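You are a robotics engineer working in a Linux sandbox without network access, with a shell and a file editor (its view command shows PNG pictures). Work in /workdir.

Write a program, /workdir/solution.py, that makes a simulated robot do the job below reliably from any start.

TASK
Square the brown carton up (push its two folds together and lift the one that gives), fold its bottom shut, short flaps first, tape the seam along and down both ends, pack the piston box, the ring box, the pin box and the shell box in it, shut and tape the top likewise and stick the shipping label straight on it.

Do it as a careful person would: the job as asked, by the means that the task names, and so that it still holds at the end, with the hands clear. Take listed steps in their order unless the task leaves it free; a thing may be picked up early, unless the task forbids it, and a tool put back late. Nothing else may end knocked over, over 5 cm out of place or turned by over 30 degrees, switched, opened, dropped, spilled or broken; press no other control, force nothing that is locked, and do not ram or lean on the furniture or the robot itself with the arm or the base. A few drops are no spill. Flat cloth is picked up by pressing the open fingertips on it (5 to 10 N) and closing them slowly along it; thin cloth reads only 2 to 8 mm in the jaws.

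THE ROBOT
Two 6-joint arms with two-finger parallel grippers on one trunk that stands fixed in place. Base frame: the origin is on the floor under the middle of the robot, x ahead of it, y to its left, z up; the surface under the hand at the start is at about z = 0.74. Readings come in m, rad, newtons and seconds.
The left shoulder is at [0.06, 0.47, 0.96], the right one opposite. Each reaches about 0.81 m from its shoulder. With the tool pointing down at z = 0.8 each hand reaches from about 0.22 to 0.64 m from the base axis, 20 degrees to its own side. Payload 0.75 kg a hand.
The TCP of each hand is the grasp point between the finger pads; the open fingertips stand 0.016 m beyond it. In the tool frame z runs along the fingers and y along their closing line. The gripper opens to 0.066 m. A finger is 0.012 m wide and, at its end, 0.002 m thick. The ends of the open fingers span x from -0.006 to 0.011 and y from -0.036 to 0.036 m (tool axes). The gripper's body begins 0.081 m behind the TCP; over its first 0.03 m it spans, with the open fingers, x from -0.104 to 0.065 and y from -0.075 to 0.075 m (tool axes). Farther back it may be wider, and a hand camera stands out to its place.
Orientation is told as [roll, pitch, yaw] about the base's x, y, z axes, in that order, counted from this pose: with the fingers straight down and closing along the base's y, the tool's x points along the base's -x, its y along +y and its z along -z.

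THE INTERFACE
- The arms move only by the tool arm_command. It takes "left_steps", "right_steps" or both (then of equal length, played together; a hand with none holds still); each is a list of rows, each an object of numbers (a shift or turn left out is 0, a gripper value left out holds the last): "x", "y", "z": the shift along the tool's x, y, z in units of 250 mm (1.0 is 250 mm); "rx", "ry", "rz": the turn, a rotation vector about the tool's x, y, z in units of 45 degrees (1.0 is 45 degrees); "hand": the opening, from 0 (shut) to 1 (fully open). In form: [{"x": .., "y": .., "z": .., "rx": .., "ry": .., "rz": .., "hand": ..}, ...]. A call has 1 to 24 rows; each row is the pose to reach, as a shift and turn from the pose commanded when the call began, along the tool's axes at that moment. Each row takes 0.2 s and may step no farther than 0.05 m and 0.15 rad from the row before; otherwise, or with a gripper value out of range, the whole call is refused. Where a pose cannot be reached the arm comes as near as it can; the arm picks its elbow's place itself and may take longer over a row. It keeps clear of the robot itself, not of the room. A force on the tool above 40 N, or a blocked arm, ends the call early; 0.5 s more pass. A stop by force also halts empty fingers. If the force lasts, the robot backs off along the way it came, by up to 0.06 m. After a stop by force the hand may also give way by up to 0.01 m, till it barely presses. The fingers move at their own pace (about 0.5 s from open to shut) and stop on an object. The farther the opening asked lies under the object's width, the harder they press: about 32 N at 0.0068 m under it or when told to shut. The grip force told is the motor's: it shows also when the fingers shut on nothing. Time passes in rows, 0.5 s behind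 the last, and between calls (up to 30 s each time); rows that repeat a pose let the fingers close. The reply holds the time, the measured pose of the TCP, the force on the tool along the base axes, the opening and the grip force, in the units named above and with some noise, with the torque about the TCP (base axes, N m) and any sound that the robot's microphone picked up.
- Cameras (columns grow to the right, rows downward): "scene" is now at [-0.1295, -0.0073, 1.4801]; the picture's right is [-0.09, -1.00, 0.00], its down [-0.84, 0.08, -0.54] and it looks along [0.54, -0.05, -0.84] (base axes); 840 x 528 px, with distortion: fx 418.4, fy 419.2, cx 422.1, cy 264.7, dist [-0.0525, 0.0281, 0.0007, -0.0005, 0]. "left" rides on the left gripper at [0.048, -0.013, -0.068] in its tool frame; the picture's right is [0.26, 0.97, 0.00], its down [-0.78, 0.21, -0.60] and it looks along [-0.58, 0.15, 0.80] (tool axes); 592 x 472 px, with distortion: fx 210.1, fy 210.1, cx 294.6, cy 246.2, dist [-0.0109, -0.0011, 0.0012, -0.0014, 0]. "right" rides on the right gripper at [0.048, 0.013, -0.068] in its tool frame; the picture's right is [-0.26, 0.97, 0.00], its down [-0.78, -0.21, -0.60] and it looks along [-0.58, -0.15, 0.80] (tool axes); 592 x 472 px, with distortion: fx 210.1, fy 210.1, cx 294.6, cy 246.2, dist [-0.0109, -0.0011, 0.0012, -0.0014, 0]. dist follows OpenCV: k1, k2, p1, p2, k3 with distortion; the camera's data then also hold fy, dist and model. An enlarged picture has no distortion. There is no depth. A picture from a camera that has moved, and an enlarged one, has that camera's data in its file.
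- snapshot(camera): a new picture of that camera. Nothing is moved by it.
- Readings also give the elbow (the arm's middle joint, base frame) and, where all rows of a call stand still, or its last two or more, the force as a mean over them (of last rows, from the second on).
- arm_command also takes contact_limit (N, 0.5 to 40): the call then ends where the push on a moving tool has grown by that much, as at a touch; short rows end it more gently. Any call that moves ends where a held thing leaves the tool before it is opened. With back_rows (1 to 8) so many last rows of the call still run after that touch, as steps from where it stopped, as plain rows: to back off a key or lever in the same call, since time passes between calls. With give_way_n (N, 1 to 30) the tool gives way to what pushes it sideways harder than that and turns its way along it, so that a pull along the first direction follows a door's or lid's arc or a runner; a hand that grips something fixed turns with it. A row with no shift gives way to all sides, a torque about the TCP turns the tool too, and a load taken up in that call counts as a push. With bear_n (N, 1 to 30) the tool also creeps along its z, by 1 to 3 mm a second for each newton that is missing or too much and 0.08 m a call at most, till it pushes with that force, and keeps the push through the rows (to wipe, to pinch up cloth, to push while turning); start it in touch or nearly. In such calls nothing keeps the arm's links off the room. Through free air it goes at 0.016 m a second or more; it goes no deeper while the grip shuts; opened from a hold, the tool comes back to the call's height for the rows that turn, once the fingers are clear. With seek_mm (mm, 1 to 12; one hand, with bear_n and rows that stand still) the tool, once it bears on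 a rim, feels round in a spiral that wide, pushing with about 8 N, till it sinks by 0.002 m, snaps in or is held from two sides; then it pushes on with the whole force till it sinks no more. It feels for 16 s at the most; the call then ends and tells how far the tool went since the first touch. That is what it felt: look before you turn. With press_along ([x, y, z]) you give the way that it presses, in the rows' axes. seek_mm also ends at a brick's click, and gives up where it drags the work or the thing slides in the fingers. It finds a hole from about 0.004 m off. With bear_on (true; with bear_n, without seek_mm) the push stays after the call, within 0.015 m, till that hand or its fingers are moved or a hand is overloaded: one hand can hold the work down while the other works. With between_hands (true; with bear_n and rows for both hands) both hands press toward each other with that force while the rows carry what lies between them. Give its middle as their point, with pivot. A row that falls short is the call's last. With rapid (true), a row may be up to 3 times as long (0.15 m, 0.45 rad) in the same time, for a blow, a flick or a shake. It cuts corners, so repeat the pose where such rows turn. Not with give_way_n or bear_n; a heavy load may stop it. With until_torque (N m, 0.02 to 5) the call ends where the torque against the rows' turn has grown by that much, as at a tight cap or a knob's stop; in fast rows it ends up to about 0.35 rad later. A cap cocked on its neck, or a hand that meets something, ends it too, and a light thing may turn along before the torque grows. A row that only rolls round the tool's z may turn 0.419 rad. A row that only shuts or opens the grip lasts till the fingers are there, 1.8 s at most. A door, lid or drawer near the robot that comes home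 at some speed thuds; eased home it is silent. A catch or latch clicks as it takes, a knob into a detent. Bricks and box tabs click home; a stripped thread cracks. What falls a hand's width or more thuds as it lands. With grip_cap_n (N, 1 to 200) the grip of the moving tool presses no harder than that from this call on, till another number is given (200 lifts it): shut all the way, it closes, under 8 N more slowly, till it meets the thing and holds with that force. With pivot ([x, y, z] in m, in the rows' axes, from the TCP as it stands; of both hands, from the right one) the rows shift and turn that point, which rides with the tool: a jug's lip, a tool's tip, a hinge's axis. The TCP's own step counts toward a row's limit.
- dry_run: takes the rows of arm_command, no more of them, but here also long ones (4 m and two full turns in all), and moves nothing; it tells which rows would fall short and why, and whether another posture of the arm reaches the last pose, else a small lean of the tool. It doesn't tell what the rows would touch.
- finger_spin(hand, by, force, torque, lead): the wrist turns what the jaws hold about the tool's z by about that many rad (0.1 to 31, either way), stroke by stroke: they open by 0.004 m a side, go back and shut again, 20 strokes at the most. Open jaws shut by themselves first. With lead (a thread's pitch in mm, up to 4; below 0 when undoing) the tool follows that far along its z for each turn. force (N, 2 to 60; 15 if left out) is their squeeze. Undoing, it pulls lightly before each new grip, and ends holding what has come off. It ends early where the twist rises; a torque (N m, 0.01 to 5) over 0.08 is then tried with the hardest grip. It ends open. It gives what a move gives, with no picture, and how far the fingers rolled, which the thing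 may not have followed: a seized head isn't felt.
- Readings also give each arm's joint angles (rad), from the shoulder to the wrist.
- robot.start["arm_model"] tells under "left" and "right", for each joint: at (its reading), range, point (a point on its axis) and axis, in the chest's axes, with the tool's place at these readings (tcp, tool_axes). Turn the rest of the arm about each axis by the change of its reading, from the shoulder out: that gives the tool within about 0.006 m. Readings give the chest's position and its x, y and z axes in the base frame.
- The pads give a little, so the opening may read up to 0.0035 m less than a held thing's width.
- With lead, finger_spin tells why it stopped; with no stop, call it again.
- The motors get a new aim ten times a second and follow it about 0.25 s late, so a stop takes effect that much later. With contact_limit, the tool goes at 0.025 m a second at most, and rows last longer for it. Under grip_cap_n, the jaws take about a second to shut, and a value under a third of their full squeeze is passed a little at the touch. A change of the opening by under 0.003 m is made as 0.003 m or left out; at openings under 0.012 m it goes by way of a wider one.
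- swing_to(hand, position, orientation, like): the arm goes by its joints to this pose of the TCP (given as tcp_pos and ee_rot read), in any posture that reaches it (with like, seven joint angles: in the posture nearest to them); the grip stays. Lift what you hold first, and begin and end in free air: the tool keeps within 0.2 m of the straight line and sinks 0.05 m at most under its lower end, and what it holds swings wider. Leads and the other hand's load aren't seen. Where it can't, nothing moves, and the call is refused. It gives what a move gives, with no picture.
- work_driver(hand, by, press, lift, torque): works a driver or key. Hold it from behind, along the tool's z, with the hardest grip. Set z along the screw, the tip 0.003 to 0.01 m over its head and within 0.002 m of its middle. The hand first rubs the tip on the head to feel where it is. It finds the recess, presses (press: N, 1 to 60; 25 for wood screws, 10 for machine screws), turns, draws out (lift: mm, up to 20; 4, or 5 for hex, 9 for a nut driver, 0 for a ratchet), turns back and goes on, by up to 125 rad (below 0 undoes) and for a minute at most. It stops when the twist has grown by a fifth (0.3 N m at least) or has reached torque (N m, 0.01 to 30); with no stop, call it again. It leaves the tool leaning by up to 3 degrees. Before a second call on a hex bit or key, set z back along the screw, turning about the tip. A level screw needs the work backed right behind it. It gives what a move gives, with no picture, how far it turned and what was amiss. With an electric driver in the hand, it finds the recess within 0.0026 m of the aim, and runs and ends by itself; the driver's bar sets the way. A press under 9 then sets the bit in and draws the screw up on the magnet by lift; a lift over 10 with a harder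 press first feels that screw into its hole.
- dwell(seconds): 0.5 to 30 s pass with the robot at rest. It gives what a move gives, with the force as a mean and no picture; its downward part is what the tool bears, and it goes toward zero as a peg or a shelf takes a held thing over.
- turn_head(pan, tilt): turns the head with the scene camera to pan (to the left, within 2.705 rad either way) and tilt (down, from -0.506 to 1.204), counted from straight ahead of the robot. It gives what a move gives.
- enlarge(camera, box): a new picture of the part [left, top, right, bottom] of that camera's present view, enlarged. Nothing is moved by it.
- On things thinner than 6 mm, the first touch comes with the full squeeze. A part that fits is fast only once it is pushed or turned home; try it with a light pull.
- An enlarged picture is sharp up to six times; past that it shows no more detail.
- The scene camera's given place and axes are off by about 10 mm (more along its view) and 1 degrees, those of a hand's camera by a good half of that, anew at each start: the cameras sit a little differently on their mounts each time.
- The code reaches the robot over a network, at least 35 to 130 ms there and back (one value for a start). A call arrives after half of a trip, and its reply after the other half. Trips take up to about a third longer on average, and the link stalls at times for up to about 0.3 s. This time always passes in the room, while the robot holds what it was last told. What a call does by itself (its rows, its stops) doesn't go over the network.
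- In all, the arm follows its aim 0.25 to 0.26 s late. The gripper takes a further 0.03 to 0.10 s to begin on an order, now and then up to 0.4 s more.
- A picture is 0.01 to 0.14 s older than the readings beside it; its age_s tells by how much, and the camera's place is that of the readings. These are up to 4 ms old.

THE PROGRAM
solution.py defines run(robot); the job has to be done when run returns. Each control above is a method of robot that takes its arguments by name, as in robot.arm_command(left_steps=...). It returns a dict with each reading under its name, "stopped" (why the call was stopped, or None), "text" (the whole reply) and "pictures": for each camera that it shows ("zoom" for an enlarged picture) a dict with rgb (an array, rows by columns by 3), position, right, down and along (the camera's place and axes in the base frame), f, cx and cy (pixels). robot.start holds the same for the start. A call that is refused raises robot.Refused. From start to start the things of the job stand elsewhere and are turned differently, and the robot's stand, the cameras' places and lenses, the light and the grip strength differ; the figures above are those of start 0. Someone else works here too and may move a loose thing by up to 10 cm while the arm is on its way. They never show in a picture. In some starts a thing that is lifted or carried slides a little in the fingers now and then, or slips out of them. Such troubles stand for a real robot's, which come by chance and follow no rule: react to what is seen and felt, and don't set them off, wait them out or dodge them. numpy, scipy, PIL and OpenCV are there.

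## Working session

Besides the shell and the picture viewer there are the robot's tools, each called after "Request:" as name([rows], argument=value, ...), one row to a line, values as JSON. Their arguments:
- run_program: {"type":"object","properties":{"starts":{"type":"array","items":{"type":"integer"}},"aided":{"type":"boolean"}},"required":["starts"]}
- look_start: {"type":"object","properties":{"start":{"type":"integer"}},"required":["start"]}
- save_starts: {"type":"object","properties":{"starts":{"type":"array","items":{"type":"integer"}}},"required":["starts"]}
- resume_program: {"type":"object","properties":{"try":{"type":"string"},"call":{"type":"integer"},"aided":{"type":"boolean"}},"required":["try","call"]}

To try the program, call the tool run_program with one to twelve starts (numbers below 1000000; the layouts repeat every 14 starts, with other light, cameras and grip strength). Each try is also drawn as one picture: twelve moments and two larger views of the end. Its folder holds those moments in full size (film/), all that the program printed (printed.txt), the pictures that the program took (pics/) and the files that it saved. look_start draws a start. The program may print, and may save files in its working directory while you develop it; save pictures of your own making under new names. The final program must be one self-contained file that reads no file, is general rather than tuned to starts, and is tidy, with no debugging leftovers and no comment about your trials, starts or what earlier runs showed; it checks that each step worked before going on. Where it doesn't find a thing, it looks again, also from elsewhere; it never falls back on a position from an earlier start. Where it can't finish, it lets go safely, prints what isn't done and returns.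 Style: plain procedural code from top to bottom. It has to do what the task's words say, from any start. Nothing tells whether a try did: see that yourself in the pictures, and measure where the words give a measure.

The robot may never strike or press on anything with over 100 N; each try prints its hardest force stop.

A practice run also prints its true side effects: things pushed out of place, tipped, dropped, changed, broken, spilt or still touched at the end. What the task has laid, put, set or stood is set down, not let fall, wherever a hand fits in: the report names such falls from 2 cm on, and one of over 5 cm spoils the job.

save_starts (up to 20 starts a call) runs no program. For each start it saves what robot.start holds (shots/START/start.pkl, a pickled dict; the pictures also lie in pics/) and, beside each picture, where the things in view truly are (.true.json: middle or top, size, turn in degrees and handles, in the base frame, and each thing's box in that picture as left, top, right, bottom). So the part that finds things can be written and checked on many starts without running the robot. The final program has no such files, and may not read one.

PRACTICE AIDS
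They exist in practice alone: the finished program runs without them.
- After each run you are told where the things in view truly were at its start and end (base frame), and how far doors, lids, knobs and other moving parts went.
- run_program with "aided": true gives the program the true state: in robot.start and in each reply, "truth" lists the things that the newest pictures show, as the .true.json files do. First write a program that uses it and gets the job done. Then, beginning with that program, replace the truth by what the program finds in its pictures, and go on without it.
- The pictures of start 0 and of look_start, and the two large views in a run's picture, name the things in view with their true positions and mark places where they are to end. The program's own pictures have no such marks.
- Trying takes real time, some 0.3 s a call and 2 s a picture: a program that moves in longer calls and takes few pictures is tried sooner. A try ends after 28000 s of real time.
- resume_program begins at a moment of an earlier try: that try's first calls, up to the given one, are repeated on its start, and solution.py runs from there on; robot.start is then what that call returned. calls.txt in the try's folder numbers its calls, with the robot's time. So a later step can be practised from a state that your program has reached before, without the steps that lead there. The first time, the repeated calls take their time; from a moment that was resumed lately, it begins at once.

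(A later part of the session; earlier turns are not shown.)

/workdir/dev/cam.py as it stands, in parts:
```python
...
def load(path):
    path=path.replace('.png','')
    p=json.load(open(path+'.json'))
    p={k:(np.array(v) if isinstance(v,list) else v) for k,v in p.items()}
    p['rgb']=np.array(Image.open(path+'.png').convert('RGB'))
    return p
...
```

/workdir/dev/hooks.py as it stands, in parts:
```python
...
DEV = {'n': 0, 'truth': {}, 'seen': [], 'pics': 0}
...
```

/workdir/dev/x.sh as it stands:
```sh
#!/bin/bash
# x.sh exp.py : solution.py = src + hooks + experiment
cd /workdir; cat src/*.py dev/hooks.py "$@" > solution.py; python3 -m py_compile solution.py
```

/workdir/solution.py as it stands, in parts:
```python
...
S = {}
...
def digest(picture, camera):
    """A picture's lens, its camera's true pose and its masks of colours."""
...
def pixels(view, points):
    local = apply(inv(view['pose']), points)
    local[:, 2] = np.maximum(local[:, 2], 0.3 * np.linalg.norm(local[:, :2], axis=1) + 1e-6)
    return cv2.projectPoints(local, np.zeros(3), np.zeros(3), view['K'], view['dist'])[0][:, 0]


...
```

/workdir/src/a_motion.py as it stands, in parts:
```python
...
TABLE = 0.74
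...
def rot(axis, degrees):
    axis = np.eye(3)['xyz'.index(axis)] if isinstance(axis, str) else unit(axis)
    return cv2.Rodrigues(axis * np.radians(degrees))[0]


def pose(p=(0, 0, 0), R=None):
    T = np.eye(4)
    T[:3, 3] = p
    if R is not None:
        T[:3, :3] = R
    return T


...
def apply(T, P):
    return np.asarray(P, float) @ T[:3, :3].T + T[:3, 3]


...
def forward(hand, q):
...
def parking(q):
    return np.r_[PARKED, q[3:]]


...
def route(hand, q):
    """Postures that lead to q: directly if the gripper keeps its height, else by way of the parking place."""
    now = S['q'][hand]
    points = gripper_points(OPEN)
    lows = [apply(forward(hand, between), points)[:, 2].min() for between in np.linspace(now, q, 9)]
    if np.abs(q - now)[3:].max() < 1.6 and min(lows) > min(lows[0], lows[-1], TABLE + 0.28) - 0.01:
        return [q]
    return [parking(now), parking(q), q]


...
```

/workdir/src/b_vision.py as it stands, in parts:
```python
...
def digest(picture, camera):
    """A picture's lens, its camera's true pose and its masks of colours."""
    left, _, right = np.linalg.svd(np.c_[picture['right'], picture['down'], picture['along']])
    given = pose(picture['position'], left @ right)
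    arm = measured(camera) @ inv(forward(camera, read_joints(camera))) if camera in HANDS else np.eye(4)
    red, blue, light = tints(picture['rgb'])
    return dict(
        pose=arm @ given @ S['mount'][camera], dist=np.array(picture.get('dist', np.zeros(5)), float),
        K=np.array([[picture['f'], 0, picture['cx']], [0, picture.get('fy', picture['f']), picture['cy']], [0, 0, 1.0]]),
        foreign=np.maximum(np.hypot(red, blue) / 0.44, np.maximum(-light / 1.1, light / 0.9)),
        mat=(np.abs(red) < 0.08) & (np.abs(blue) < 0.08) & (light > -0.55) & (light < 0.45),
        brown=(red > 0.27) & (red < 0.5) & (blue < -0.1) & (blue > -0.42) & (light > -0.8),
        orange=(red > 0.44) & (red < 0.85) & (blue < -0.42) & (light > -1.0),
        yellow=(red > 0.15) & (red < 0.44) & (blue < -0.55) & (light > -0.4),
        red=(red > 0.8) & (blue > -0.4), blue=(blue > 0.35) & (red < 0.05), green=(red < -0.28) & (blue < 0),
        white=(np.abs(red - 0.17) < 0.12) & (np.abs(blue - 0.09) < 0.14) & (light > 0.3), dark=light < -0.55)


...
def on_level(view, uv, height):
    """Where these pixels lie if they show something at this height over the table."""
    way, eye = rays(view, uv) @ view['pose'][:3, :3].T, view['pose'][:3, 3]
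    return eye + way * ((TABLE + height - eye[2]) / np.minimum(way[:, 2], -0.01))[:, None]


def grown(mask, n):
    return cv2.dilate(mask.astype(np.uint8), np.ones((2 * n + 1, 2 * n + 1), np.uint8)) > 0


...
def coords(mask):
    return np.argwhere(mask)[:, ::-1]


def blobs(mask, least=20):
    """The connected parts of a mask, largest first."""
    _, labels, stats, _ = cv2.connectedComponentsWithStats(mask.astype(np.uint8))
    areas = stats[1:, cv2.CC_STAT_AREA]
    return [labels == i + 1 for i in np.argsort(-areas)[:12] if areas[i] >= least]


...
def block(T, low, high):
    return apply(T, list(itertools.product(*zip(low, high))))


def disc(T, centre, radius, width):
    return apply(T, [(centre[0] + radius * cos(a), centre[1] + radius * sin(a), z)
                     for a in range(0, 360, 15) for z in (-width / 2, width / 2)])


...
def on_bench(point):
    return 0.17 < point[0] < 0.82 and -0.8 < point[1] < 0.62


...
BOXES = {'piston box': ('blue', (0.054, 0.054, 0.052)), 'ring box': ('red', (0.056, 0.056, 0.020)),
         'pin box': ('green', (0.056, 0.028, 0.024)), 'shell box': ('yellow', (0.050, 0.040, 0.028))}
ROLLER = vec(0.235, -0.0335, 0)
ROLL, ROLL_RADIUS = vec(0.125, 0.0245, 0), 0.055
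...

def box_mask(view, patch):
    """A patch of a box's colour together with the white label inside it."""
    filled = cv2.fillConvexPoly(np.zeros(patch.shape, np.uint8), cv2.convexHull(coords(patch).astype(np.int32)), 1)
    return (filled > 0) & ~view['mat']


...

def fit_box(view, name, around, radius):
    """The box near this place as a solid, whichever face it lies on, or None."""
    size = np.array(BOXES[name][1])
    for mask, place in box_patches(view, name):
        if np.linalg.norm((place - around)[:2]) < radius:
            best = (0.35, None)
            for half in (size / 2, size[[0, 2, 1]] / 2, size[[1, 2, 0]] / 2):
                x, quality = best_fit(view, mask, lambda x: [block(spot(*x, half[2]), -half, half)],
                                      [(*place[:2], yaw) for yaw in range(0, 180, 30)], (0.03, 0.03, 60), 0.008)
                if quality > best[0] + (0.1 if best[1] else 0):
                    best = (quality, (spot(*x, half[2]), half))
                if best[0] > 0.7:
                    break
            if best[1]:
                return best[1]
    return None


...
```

Request:
run_program(starts=[6,5,3,11], aided=true)

```text
start 6: the program ran to its end; ended at 206 s after 90 calls; force stops 0; side effects: none; picture: runs/036_start6/film.png
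truly, at the start (base frame, m): brown carton middle [0.415, 0.035, 0.742], turned -90.0 degrees; piston box middle [0.56, 0.275, 0.766], turned -33.0 degrees; brown carton inside top [0.37, 0.035, 0.818], turned -90.0 degrees; ring box middle [0.335, 0.339, 0.75], turned -177.0 degrees; pin box middle [0.611, 0.187, 0.752], turned -18.0 degrees; shell box middle [0.448, 0.37, 0.754], turned -120.0 degrees; shipping label middle [0.615, -0.31, 0.815], turned -90.0 degrees; brown carton back bottom flap middle [0.326, -0.115, 0.751], turned to 0.0 degrees (shut 90.0, open 0.0); brown carton back wall middle [0.415, -0.115, 0.751], turned to 178.0 degrees (shut 90.0, open 0.0); brown carton front bottom flap middle [0.326, 0.035, 0.742], turned to 0.0 degrees (shut 90.0, open 0.0); brown carton left bottom flap middle [0.33, 0.065, 0.748], turned to 0.0 degrees (shut 90.0, open 0.0); brown carton left wall middle [0.415, 0.065, 0.748], turned to 2.0 degrees (shut 90.0, open 0.0); brown carton back top flap middle [0.504, -0.115, 0.751], turned to 0.0 degrees (shut 90.0, open 0.0); brown carton front top flap middle [0.504, 0.035, 0.742], turned to 0.0 degrees (shut 90.0, open 0.0); brown carton left top flap middle [0.5, 0.065, 0.748], turned to 0.0 degrees (shut 90.0, open 0.0); label feeder middle [0.641, -0.31, 0.777], turned -90.0 degrees
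truly, at the end (base frame, m): brown carton middle [0.415, 0.035, 0.742], turned -90.0 degrees; piston box middle [0.56, 0.275, 0.766], turned -33.0 degrees; brown carton inside top [0.37, 0.035, 0.818], turned -90.0 degrees; ring box middle [0.335, 0.339, 0.75], turned -177.0 degrees; pin box middle [0.611, 0.187, 0.752], turned -18.0 degrees; shell box middle [0.448, 0.37, 0.754], turned -120.0 degrees; shipping label middle [0.615, -0.31, 0.815], turned -90.0 degrees; red tape gun middle [0.429, -0.436, 0.769], turned 10.0 degrees
truly, parts that move: brown carton back bottom flap turns from 90 (shut) to 0 (open) degrees: 0 at the start, 0 to 0 on the way, 0 at the end; brown carton back wall turns from 90 (shut) to 0 (open) degrees: 178 at the start, 178 to 178 on the way, 178 at the end; brown carton front bottom flap turns from 90 (shut) to 0 (open) degrees: 0 at the start, 0 to 0 on the way, 0 at the end; brown carton left bottom flap turns from 90 (shut) to 0 (open) degrees: 0 at the start, 0 to 0 on the way, 0 at the end; brown carton left wall turns from 90 (shut) to 0 (open) degrees: 2 at the start, 2 to 2 on the way, 2 at the end; brown carton back top flap turns from 90 (shut) to 0 (open) degrees: 0 at the start, 0 to 0 on the way, 0 at the end; brown carton front top flap turns from 90 (shut) to 0 (open) degrees: 0 at the start, 0 to 0 on the way, 0 at the end; brown carton left top flap turns from 90 (shut) to 0 (open) degrees: 0 at the start, 0 to 0 on the way, 0 at the end
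share 0.980176801500134 cpu 5.752212269 [array([-0.2, -0.7,  0.4,  1.4, -0.5, -5.3]), array([-0.5, -0.5,  0.2,  0.2,  1.1,  3.3])]
MARK 81 calibrated t=201
flat [-1.264 -2.417 -0.183]
piston box [ 0.1 -2.7  0. ] -1 cpu 0.2
ring box [-0.3 -1.9  0. ] 0 cpu 0.2
pin box None None cpu 0.0
shell box [ 0.7 -2.2  0. ] -1 cpu 0.2

start 5: the program ran to its end; ended at 219 s after 95 calls; force stops 0; side effects: none; picture: runs/036_start5/film.png
truly, at the start (base frame, m): brown carton middle [0.355, -0.126, 0.742], turned -3.0 degrees; piston box middle [0.435, 0.069, 0.766], turned 34.0 degrees; brown carton inside top [0.353, -0.171, 0.818], turned -3.0 degrees; ring box middle [0.483, 0.176, 0.75], turned -130.0 degrees; pin box middle [0.305, 0.125, 0.752], turned 166.0 degrees; shell box middle [0.463, 0.294, 0.754], turned -140.0 degrees; shipping label middle [0.649, -0.426, 0.815], turned -104.0 degrees; brown carton back bottom flap middle [0.501, -0.222, 0.751], turned to 0.0 degrees (shut 90.0, open 0.0); brown carton front bottom flap middle [0.351, -0.215, 0.742], turned to 0.0 degrees (shut 90.0, open 0.0); brown carton left bottom flap middle [0.321, -0.209, 0.748], turned to 0.0 degrees (shut 90.0, open 0.0); brown carton left top flap middle [0.329, -0.04, 0.748], turned to 0.0 degrees (shut 90.0, open 0.0); brown carton back wall middle [0.505, -0.133, 0.751], turned to 178.0 degrees (shut 90.0, open 0.0); brown carton front top flap middle [0.359, -0.037, 0.742], turned to 0.0 degrees (shut 90.0, open 0.0); brown carton left wall middle [0.325, -0.125, 0.748], turned to 2.0 degrees (shut 90.0, open 0.0); brown carton back top flap middle [0.509, -0.044, 0.751], turned to 0.0 degrees (shut 90.0, open 0.0); red tape gun middle [0.429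, -0.536, 0.769], turned 10.0 degrees
truly, at the end (base frame, m): brown carton middle [0.355, -0.126, 0.742], turned -3.0 degrees; piston box middle [0.435, 0.069, 0.766], turned 34.0 degrees; brown carton inside top [0.353, -0.171, 0.818], turned -3.0 degrees; ring box middle [0.483, 0.176, 0.75], turned -130.0 degrees; pin box middle [0.305, 0.125, 0.752], turned 166.0 degrees; shell box middle [0.463, 0.294, 0.754], turned -140.0 degrees; shipping label middle [0.649, -0.426, 0.815], turned -104.0 degrees; brown carton left bottom flap middle [0.321, -0.209, 0.748], turned to 0.0 degrees (shut 90.0, open 0.0); brown carton front bottom flap middle [0.351, -0.215, 0.742], turned to 0.0 degrees (shut 90.0, open 0.0)
truly, parts that move: brown carton back bottom flap turns from 90 (shut) to 0 (open) degrees: 0 at the start, 0 to 0 on the way, 0 at the end; brown carton front bottom flap turns from 90 (shut) to 0 (open) degrees: 0 at the start, 0 to 0 on the way, 0 at the end; brown carton left bottom flap turns from 90 (shut) to 0 (open) degrees: 0 at the start, 0 to 0 on the way, 0 at the end; brown carton left top flap turns from 90 (shut) to 0 (open) degrees: 0 at the start, 0 to 0 on the way, 0 at the end; brown carton back wall turns from 90 (shut) to 0 (open) degrees: 178 at the start, 178 to 178 on the way, 178 at the end; brown carton front top flap turns from 90 (shut) to 0 (open) degrees: 0 at the start, 0 to 0 on the way, 0 at the end; brown carton left wall turns from 90 (shut) to 0 (open) degrees: 2 at the start, 2 to 2 on the way, 2 at the end; brown carton back top flap turns from 90 (shut) to 0 (open) degrees: 0 at the start, 0 to 0 on the way, 0 at the end
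share 0.9806838945445053 cpu 5.505263504 [array([-0.3, -0.7,  0.7,  0.5, -1.9, -2.4]), array([ 2. ,  0.4, -0.8, -4.3, -1.9,  3.9])]
MARK 86 calibrated t=214
flat [6.456 0.187 0.438]
piston box [4.8 0.2 0. ] 0 cpu 0.2
ring box [ 5.7 -0.5  0. ] 0 cpu 0.2
pin box [ 4.9 -0.3  0. ] 1 cpu 0.2
shell box None None cpu 0.0

start 3: the program ran to its end; ended at 219 s after 95 calls; force stops 0; side effects: none; picture: runs/036_start3/film.png
truly, at the start (base frame, m): brown carton middle [0.331, -0.148, 0.742], turned -105.0 degrees; piston box middle [0.435, 0.152, 0.766], turned 135.0 degrees; brown carton inside top [0.288, -0.136, 0.818], turned -105.0 degrees; ring box middle [0.569, -0.17, 0.75], turned 78.0 degrees; pin box middle [0.333, 0.093, 0.752], turned 121.0 degrees; shell box middle [0.428, 0.054, 0.754], turned 77.0 degrees; shipping label middle [0.586, -0.512, 0.815], turned -116.0 degrees; brown carton left wall middle [0.339, -0.119, 0.748], turned to 2.0 degrees (shut 90.0, open 0.0); brown carton left bottom flap middle [0.257, -0.097, 0.748], turned to 0.0 degrees (shut 90.0, open 0.0); brown carton left top flap middle [0.421, -0.141, 0.748], turned to 0.0 degrees (shut 90.0, open 0.0); brown carton back top flap middle [0.379, -0.316, 0.751], turned to 0.0 degrees (shut 90.0, open 0.0); brown carton back wall middle [0.293, -0.293, 0.751], turned to 178.0 degrees (shut 90.0, open 0.0); brown carton front bottom flap middle [0.246, -0.125, 0.742], turned to 0.0 degrees (shut 90.0, open 0.0); brown carton front top flap middle [0.417, -0.171, 0.742], turned to 0.0 degrees (shut 90.0, open 0.0); brown carton back bottom flap middle [0.207, -0.27, 0.751], turned to 0.0 degrees (shut 90.0, open 0.0); red tape gun middle [0.329, -0.636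, 0.769], turned 10.0 degrees
truly, at the end (base frame, m): brown carton middle [0.331, -0.148, 0.742], turned -105.0 degrees; piston box middle [0.435, 0.152, 0.766], turned 135.0 degrees; brown carton inside top [0.288, -0.136, 0.818], turned -105.0 degrees; ring box middle [0.569, -0.17, 0.75], turned 78.0 degrees; pin box middle [0.333, 0.093, 0.752], turned 121.0 degrees; shell box middle [0.428, 0.054, 0.754], turned 77.0 degrees; shipping label middle [0.586, -0.512, 0.815], turned -116.0 degrees
truly, parts that move: brown carton left wall turns from 90 (shut) to 0 (open) degrees: 2 at the start, 2 to 2 on the way, 2 at the end; brown carton left bottom flap turns from 90 (shut) to 0 (open) degrees: 0 at the start, 0 to 0 on the way, 0 at the end; brown carton left top flap turns from 90 (shut) to 0 (open) degrees: 0 at the start, 0 to 0 on the way, 0 at the end; brown carton back top flap turns from 90 (shut) to 0 (open) degrees: 0 at the start, 0 to 0 on the way, 0 at the end; brown carton back wall turns from 90 (shut) to 0 (open) degrees: 178 at the start, 178 to 178 on the way, 178 at the end; brown carton front bottom flap turns from 90 (shut) to 0 (open) degrees: 0 at the start, 0 to 0 on the way, 0 at the end; brown carton front top flap turns from 90 (shut) to 0 (open) degrees: 0 at the start, 0 to 0 on the way, 0 at the end; brown carton back bottom flap turns from 90 (shut) to 0 (open) degrees: 0 at the start, 0 to 0 on the way, 0 at the end
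share 0.9870568373663478 cpu 5.766689684 [array([-0.5, -0.6,  0.2, -1. ,  1.4,  3.4]), array([ 1.2, -0.2, -0.2, -1. , -2.1, -0.8])]
MARK 86 calibrated t=214
flat [3.572 4.6   0.694]
piston box [-0.4  5.6  0. ] -90 cpu 0.2
ring box None None cpu 0.0
pin box [0. 4. 0.] 0 cpu 0.2
shell box [1.4 5.8 0. ] 1 cpu 0.2

start 11: the program ran to its end; ended at 215 s after 91 calls; force stops 0; side effects: none; picture: runs/036_start11/film.png
truly, at the start (base frame, m): brown carton middle [0.443, 0.142, 0.742], turned -83.0 degrees; piston box middle [0.636, 0.3, 0.766], turned 138.0 degrees; brown carton inside top [0.399, 0.137, 0.818], turned -83.0 degrees; ring box middle [0.442, 0.37, 0.75], turned -173.0 degrees; pin box middle [0.528, 0.357, 0.752], turned -30.0 degrees; shell box middle [0.387, 0.474, 0.754], turned -123.0 degrees; shipping label middle [0.686, -0.21, 0.815], turned -91.0 degrees; brown carton back bottom flap middle [0.374, -0.018, 0.751], turned to 0.0 degrees (shut 90.0, open 0.0); brown carton front bottom flap middle [0.355, 0.131, 0.742], turned to 0.0 degrees (shut 90.0, open 0.0); brown carton left bottom flap middle [0.355, 0.161, 0.748], turned to 0.0 degrees (shut 90.0, open 0.0); brown carton back wall middle [0.462, -0.007, 0.751], turned to 178.0 degrees (shut 90.0, open 0.0); brown carton left wall middle [0.44, 0.172, 0.748], turned to 2.0 degrees (shut 90.0, open 0.0); brown carton back top flap middle [0.55, 0.004, 0.751], turned to 0.0 degrees (shut 90.0, open 0.0); brown carton front top flap middle [0.531, 0.153, 0.742], turned to 0.0 degrees (shut 90.0, open 0.0); brown carton left top flap middle [0.524, 0.182, 0.748], turned to 0.0 degrees (shut 90.0, open 0.0); red tape gun middle [0.479, -0.336, 0.769], turned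 10.0 degrees
truly, at the end (base frame, m): brown carton middle [0.443, 0.142, 0.742], turned -83.0 degrees; piston box middle [0.636, 0.3, 0.766], turned 138.0 degrees; brown carton inside top [0.399, 0.137, 0.818], turned -83.0 degrees; ring box middle [0.442, 0.37, 0.75], turned -173.0 degrees; pin box middle [0.528, 0.357, 0.752], turned -30.0 degrees; shell box middle [0.387, 0.474, 0.754], turned -123.0 degrees; shipping label middle [0.686, -0.21, 0.815], turned -91.0 degrees
truly, parts that move: brown carton back bottom flap turns from 90 (shut) to 0 (open) degrees: 0 at the start, 0 to 0 on the way, 0 at the end; brown carton front bottom flap turns from 90 (shut) to 0 (open) degrees: 0 at the start, 0 to 0 on the way, 0 at the end; brown carton left bottom flap turns from 90 (shut) to 0 (open) degrees: 0 at the start, 0 to 0 on the way, 0 at the end; brown carton back wall turns from 90 (shut) to 0 (open) degrees: 178 at the start, 178 to 178 on the way, 178 at the end; brown carton left wall turns from 90 (shut) to 0 (open) degrees: 2 at the start, 2 to 2 on the way, 2 at the end; brown carton back top flap turns from 90 (shut) to 0 (open) degrees: 0 at the start, 0 to 0 on the way, 0 at the end; brown carton front top flap turns from 90 (shut) to 0 (open) degrees: 0 at the start, 0 to 0 on the way, 0 at the end; brown carton left top flap turns from 90 (shut) to 0 (open) degrees: 0 at the start, 0 to 0 on the way, 0 at the end
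share 0.9775711159737418 cpu 5.664759837 [array([-0.9, -0.4, -0.4,  1.8,  2.2,  0.8]), array([ 1.5, -0.2,  0.3, -3.5, -1.3,  0.6])]
MARK 82 calibrated t=210
flat [-2.323 -0.457  0.766]
piston box [-4.7  1.4  0. ] -90 cpu 0.2
ring box [-5.6 -1.2  0. ] 1 cpu 0.2
pin box None None cpu 0.0
shell box [-6.5 -2.1  0. ] 0 cpu 0.2
```

```bash
cd /workdir
cat > dev/off.py <<'E'
import sys,glob,time,pickle,os; sys.path.insert(0,'/workdir/dev')
import cam
from PIL import Image
for f in sorted(glob.glob('/workdir/src/*.py')): exec(compile(open(f).read(),f,'exec'))
np.set_printoptions(precision=3, suppress=True, linewidth=200)
def state(run,n=None):
    f=sorted(glob.glob(f'/workdir/runs/{run}/state_*.pkl'),key=lambda f:int(f.split('_')[-1][:-4]))[0] if n is None else f'/workdir/runs/{run}/state_{n}.pkl'
    s,d=pickle.load(open(f,'rb')); S.update(s); return d
def pics(run,kind): return sorted(glob.glob(f'/workdir/runs/{run}/pics/*_{kind}.png'),key=lambda f:int(os.path.basename(f).split('_')[0]))
def view_of(f,camera='scene'):
    p=cam.load(f); v=digest(p,camera); v['rgb']=p['rgb']; return v
def overlay(v,parts,col=(255,0,255),im=None):
    im=v['rgb'].copy() if im is None else im
    for part in parts: cv2.polylines(im,[cv2.convexHull(np.clip(pixels(v,part),-5000,5000).round().astype(np.int32))],True,col,1)
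    return im
def classes(v):
    im=np.full(v['rgb'].shape,128,np.uint8)
    for k,c in dict(mat=(60,110,100),dark=(0,0,0),white=(255,255,255),brown=(170,120,70),orange=(255,128,0),yellow=(255,255,0),red=(255,0,0),blue=(0,0,255),green=(0,255,0)).items(): im[v[k]]=c
    return im
def save(tiles,cols,name='m1.png',scale=1):
    h=max(t.shape[0] for t in tiles); w=max(t.shape[1] for t in tiles); out=np.zeros((h*((len(tiles)+cols-1)//cols),w*cols,3),np.uint8)
    for i,t in enumerate(tiles): out[i//cols*h:i//cols*h+t.shape[0],i%cols*w:i%cols*w+t.shape[1]]=t
    Image.fromarray(cv2.resize(out,None,fx=scale,fy=scale,interpolation=cv2.INTER_AREA if scale<1 else cv2.INTER_NEAREST)).save('/workdir/'+name)
E
cat > dev/t1.py <<'E'
exec(open('/workdir/dev/off.py').read())
T=[]
for run in ('036_start6','036_start5','036_start3','036_start11'):
    state(run); v=view_of(pics(run,'scene')[-1]); T+=[v['rgb'][220:400,180:500],classes(v)[220:400,180:500]]
save(T,2,scale=2)
E
python3 dev/t1.py
```

```text
(no output)
```

View /workdir/m1.png

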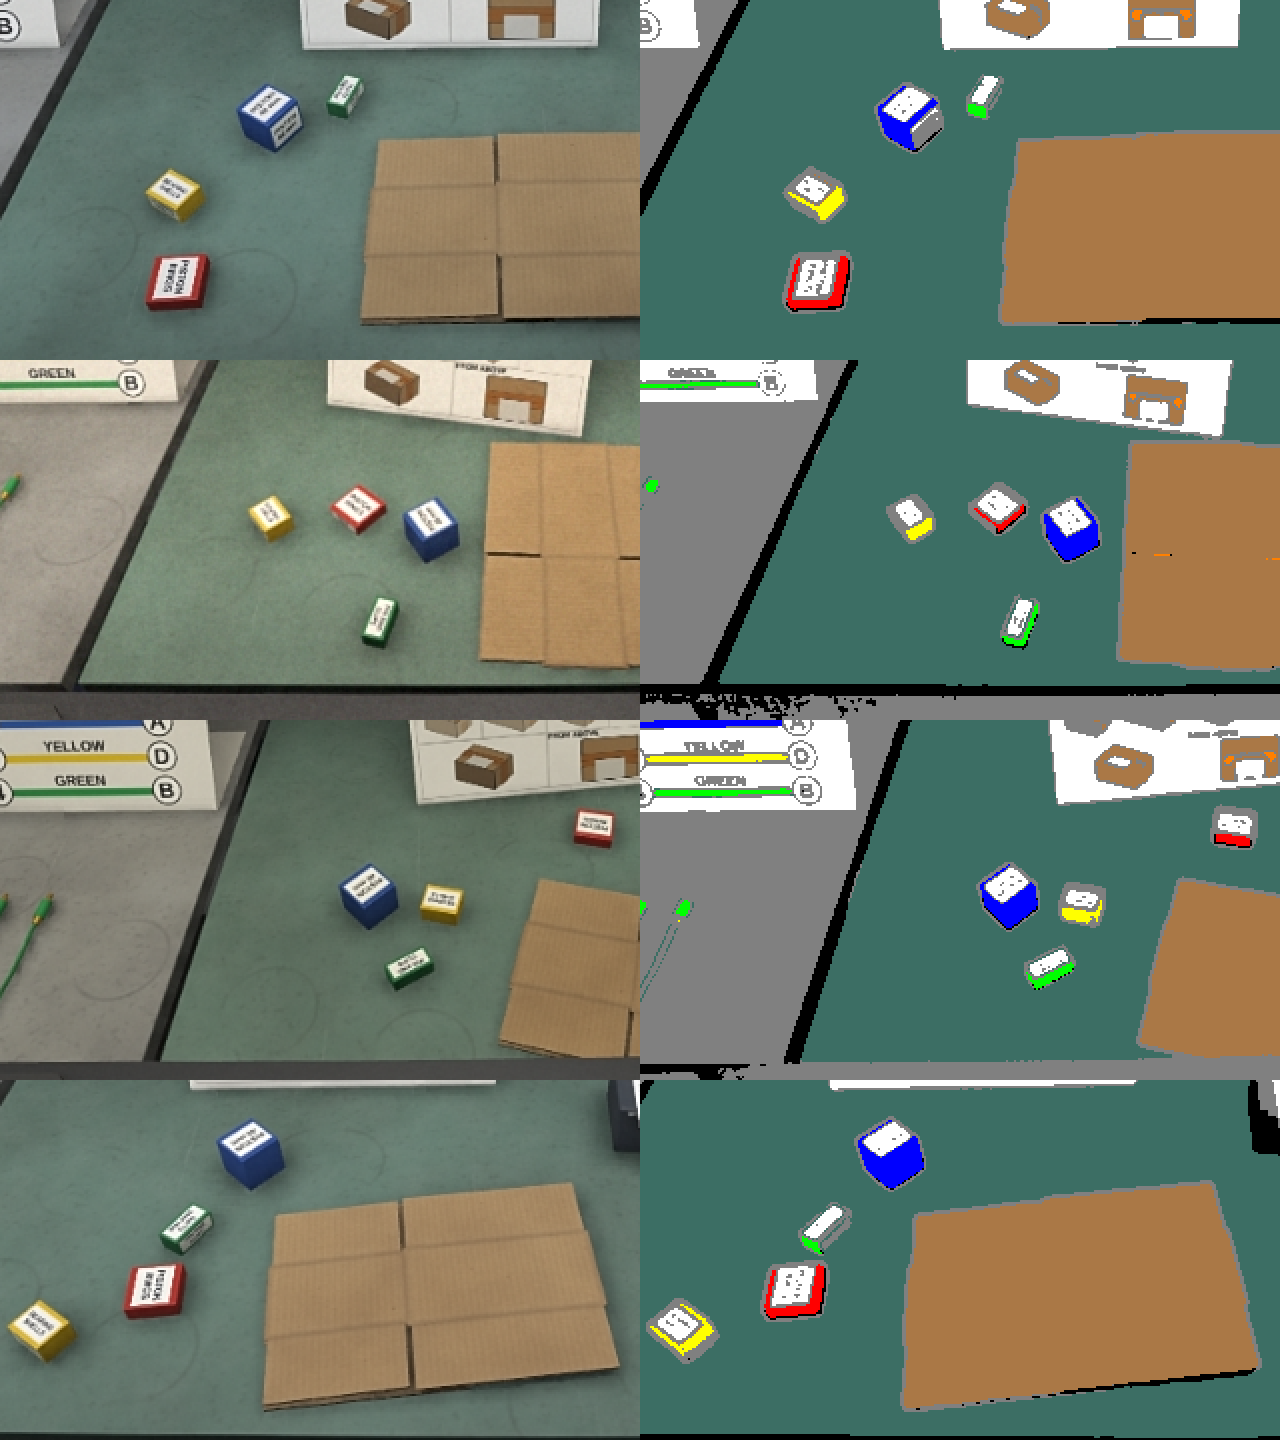

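```bash
cd /workdir; python3 - <<'E'
s=open('src/b_vision.py').read()
a=s.index('def box_mask'); b=s.index('def fit_box')
s=s[:a]+'''def filled(mask):
    hull = cv2.convexHull(coords(mask).astype(np.int32))
    return cv2.fillConvexPoly(np.zeros(mask.shape, np.uint8), hull, 1) > 0


def box_patches(view, name):
    """Patches of this box's colour with the white labels on them, and their places."""
    colour, size = BOXES[name]
    pixel = (view['pose'][2, 3] - TABLE) / view['K'][0, 0]
    join = int(0.004 / pixel) + 1
    labels = cv2.connectedComponents(view['white'].astype(np.uint8))[1]
    for patch in blobs(grown(view[colour], join)):
        white = np.isin(labels, labels[patch & view['white']])
        if white.any():
            mask = filled(patch & view[colour] | white) & ~view['mat']
            place = on_level(view, [coords(mask).mean(0)], size[2] / 2)[0]
            area = mask.sum() * (np.linalg.norm(place - view['pose'][:3, 3]) / view['K'][0, 0]) ** 2
            if on_bench(place) and 0.0005 < area < 0.012:
                yield mask, place


'''+s[b:]
s=s.replace("yellow=(red > 0.15) & (red < 0.44) & (blue < -0.55)","yellow=(red > 0.1) & (red < 0.44) & (blue < -0.48)")
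open('src/b_vision.py','w').write(s)
s=open('src/a_motion.py').read()
s=s.replace("""    lows = [apply(forward(hand, between), points)[:, 2].min() for between in np.linspace(now, q, 9)]
    if np.abs(q - now)[3:].max() < 1.6 and min(lows) > min(lows[0], lows[-1], TABLE + 0.28) - 0.01:
        return [q]
    return [parking(now), parking(q), q]""","""    for postures in ([q], [parking(q), q], [parking(now), q]):
        line = np.vstack([np.linspace(a, b, 9) for a, b in zip([now] + postures, postures)])
        lows = [apply(forward(hand, between), points)[:, 2].min() for between in line]
        if min(lows) > min(lows[0], lows[-1], TABLE + 0.28) - 0.01:
            return postures
    return [parking(now), parking(q), q]""")
open('src/a_motion.py','w').write(s)
E
cat > dev/t1.py <<'E'
exec(open('/workdir/dev/off.py').read())
T=[]
for run in ('036_start6','036_start5','036_start3','036_start11'):
    d=state(run); v=view_of(pics(run,'scene')[-1]); print([[p.round(3) for m,p in box_patches(v,n)] for n in BOXES])
for run in ('036_start6','036_start3'):
    d=state(run); Z=pics(run,'zoom'); g=view_of(Z[-2]); l=view_of(Z[-1]); t=d['truth']['red tape gun']; G=pose(t['handles'][0],rot('z',10))
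    T+=[overlay(g,[block(G,(-.06,-.01,-.015),(.06,.01,.015)),disc(G,ROLL,ROLL_RADIUS,.048),disc(G,ROLLER,.012,.05)]),classes(g),l['rgb']]
save(T,3,scale=.75)
E
python3 dev/t1.py
```

```text
[[array([0.565, 0.278, 0.766])], [array([0.335, 0.339, 0.75 ])], [array([0.61 , 0.189, 0.752])], [array([0.45 , 0.367, 0.754])]]
[[array([0.442, 0.07 , 0.766])], [array([0.49 , 0.176, 0.75 ])], [array([0.309, 0.126, 0.752])], [array([0.468, 0.292, 0.754])]]
[[array([0.437, 0.159, 0.766])], [array([ 0.571, -0.162,  0.75 ])], [array([0.332, 0.098, 0.752])], [array([0.427, 0.061, 0.754])]]
[[array([0.633, 0.303, 0.766])], [array([0.437, 0.371, 0.75 ])], [array([0.523, 0.364, 0.752])], [array([0.385, 0.475, 0.754])]]
```

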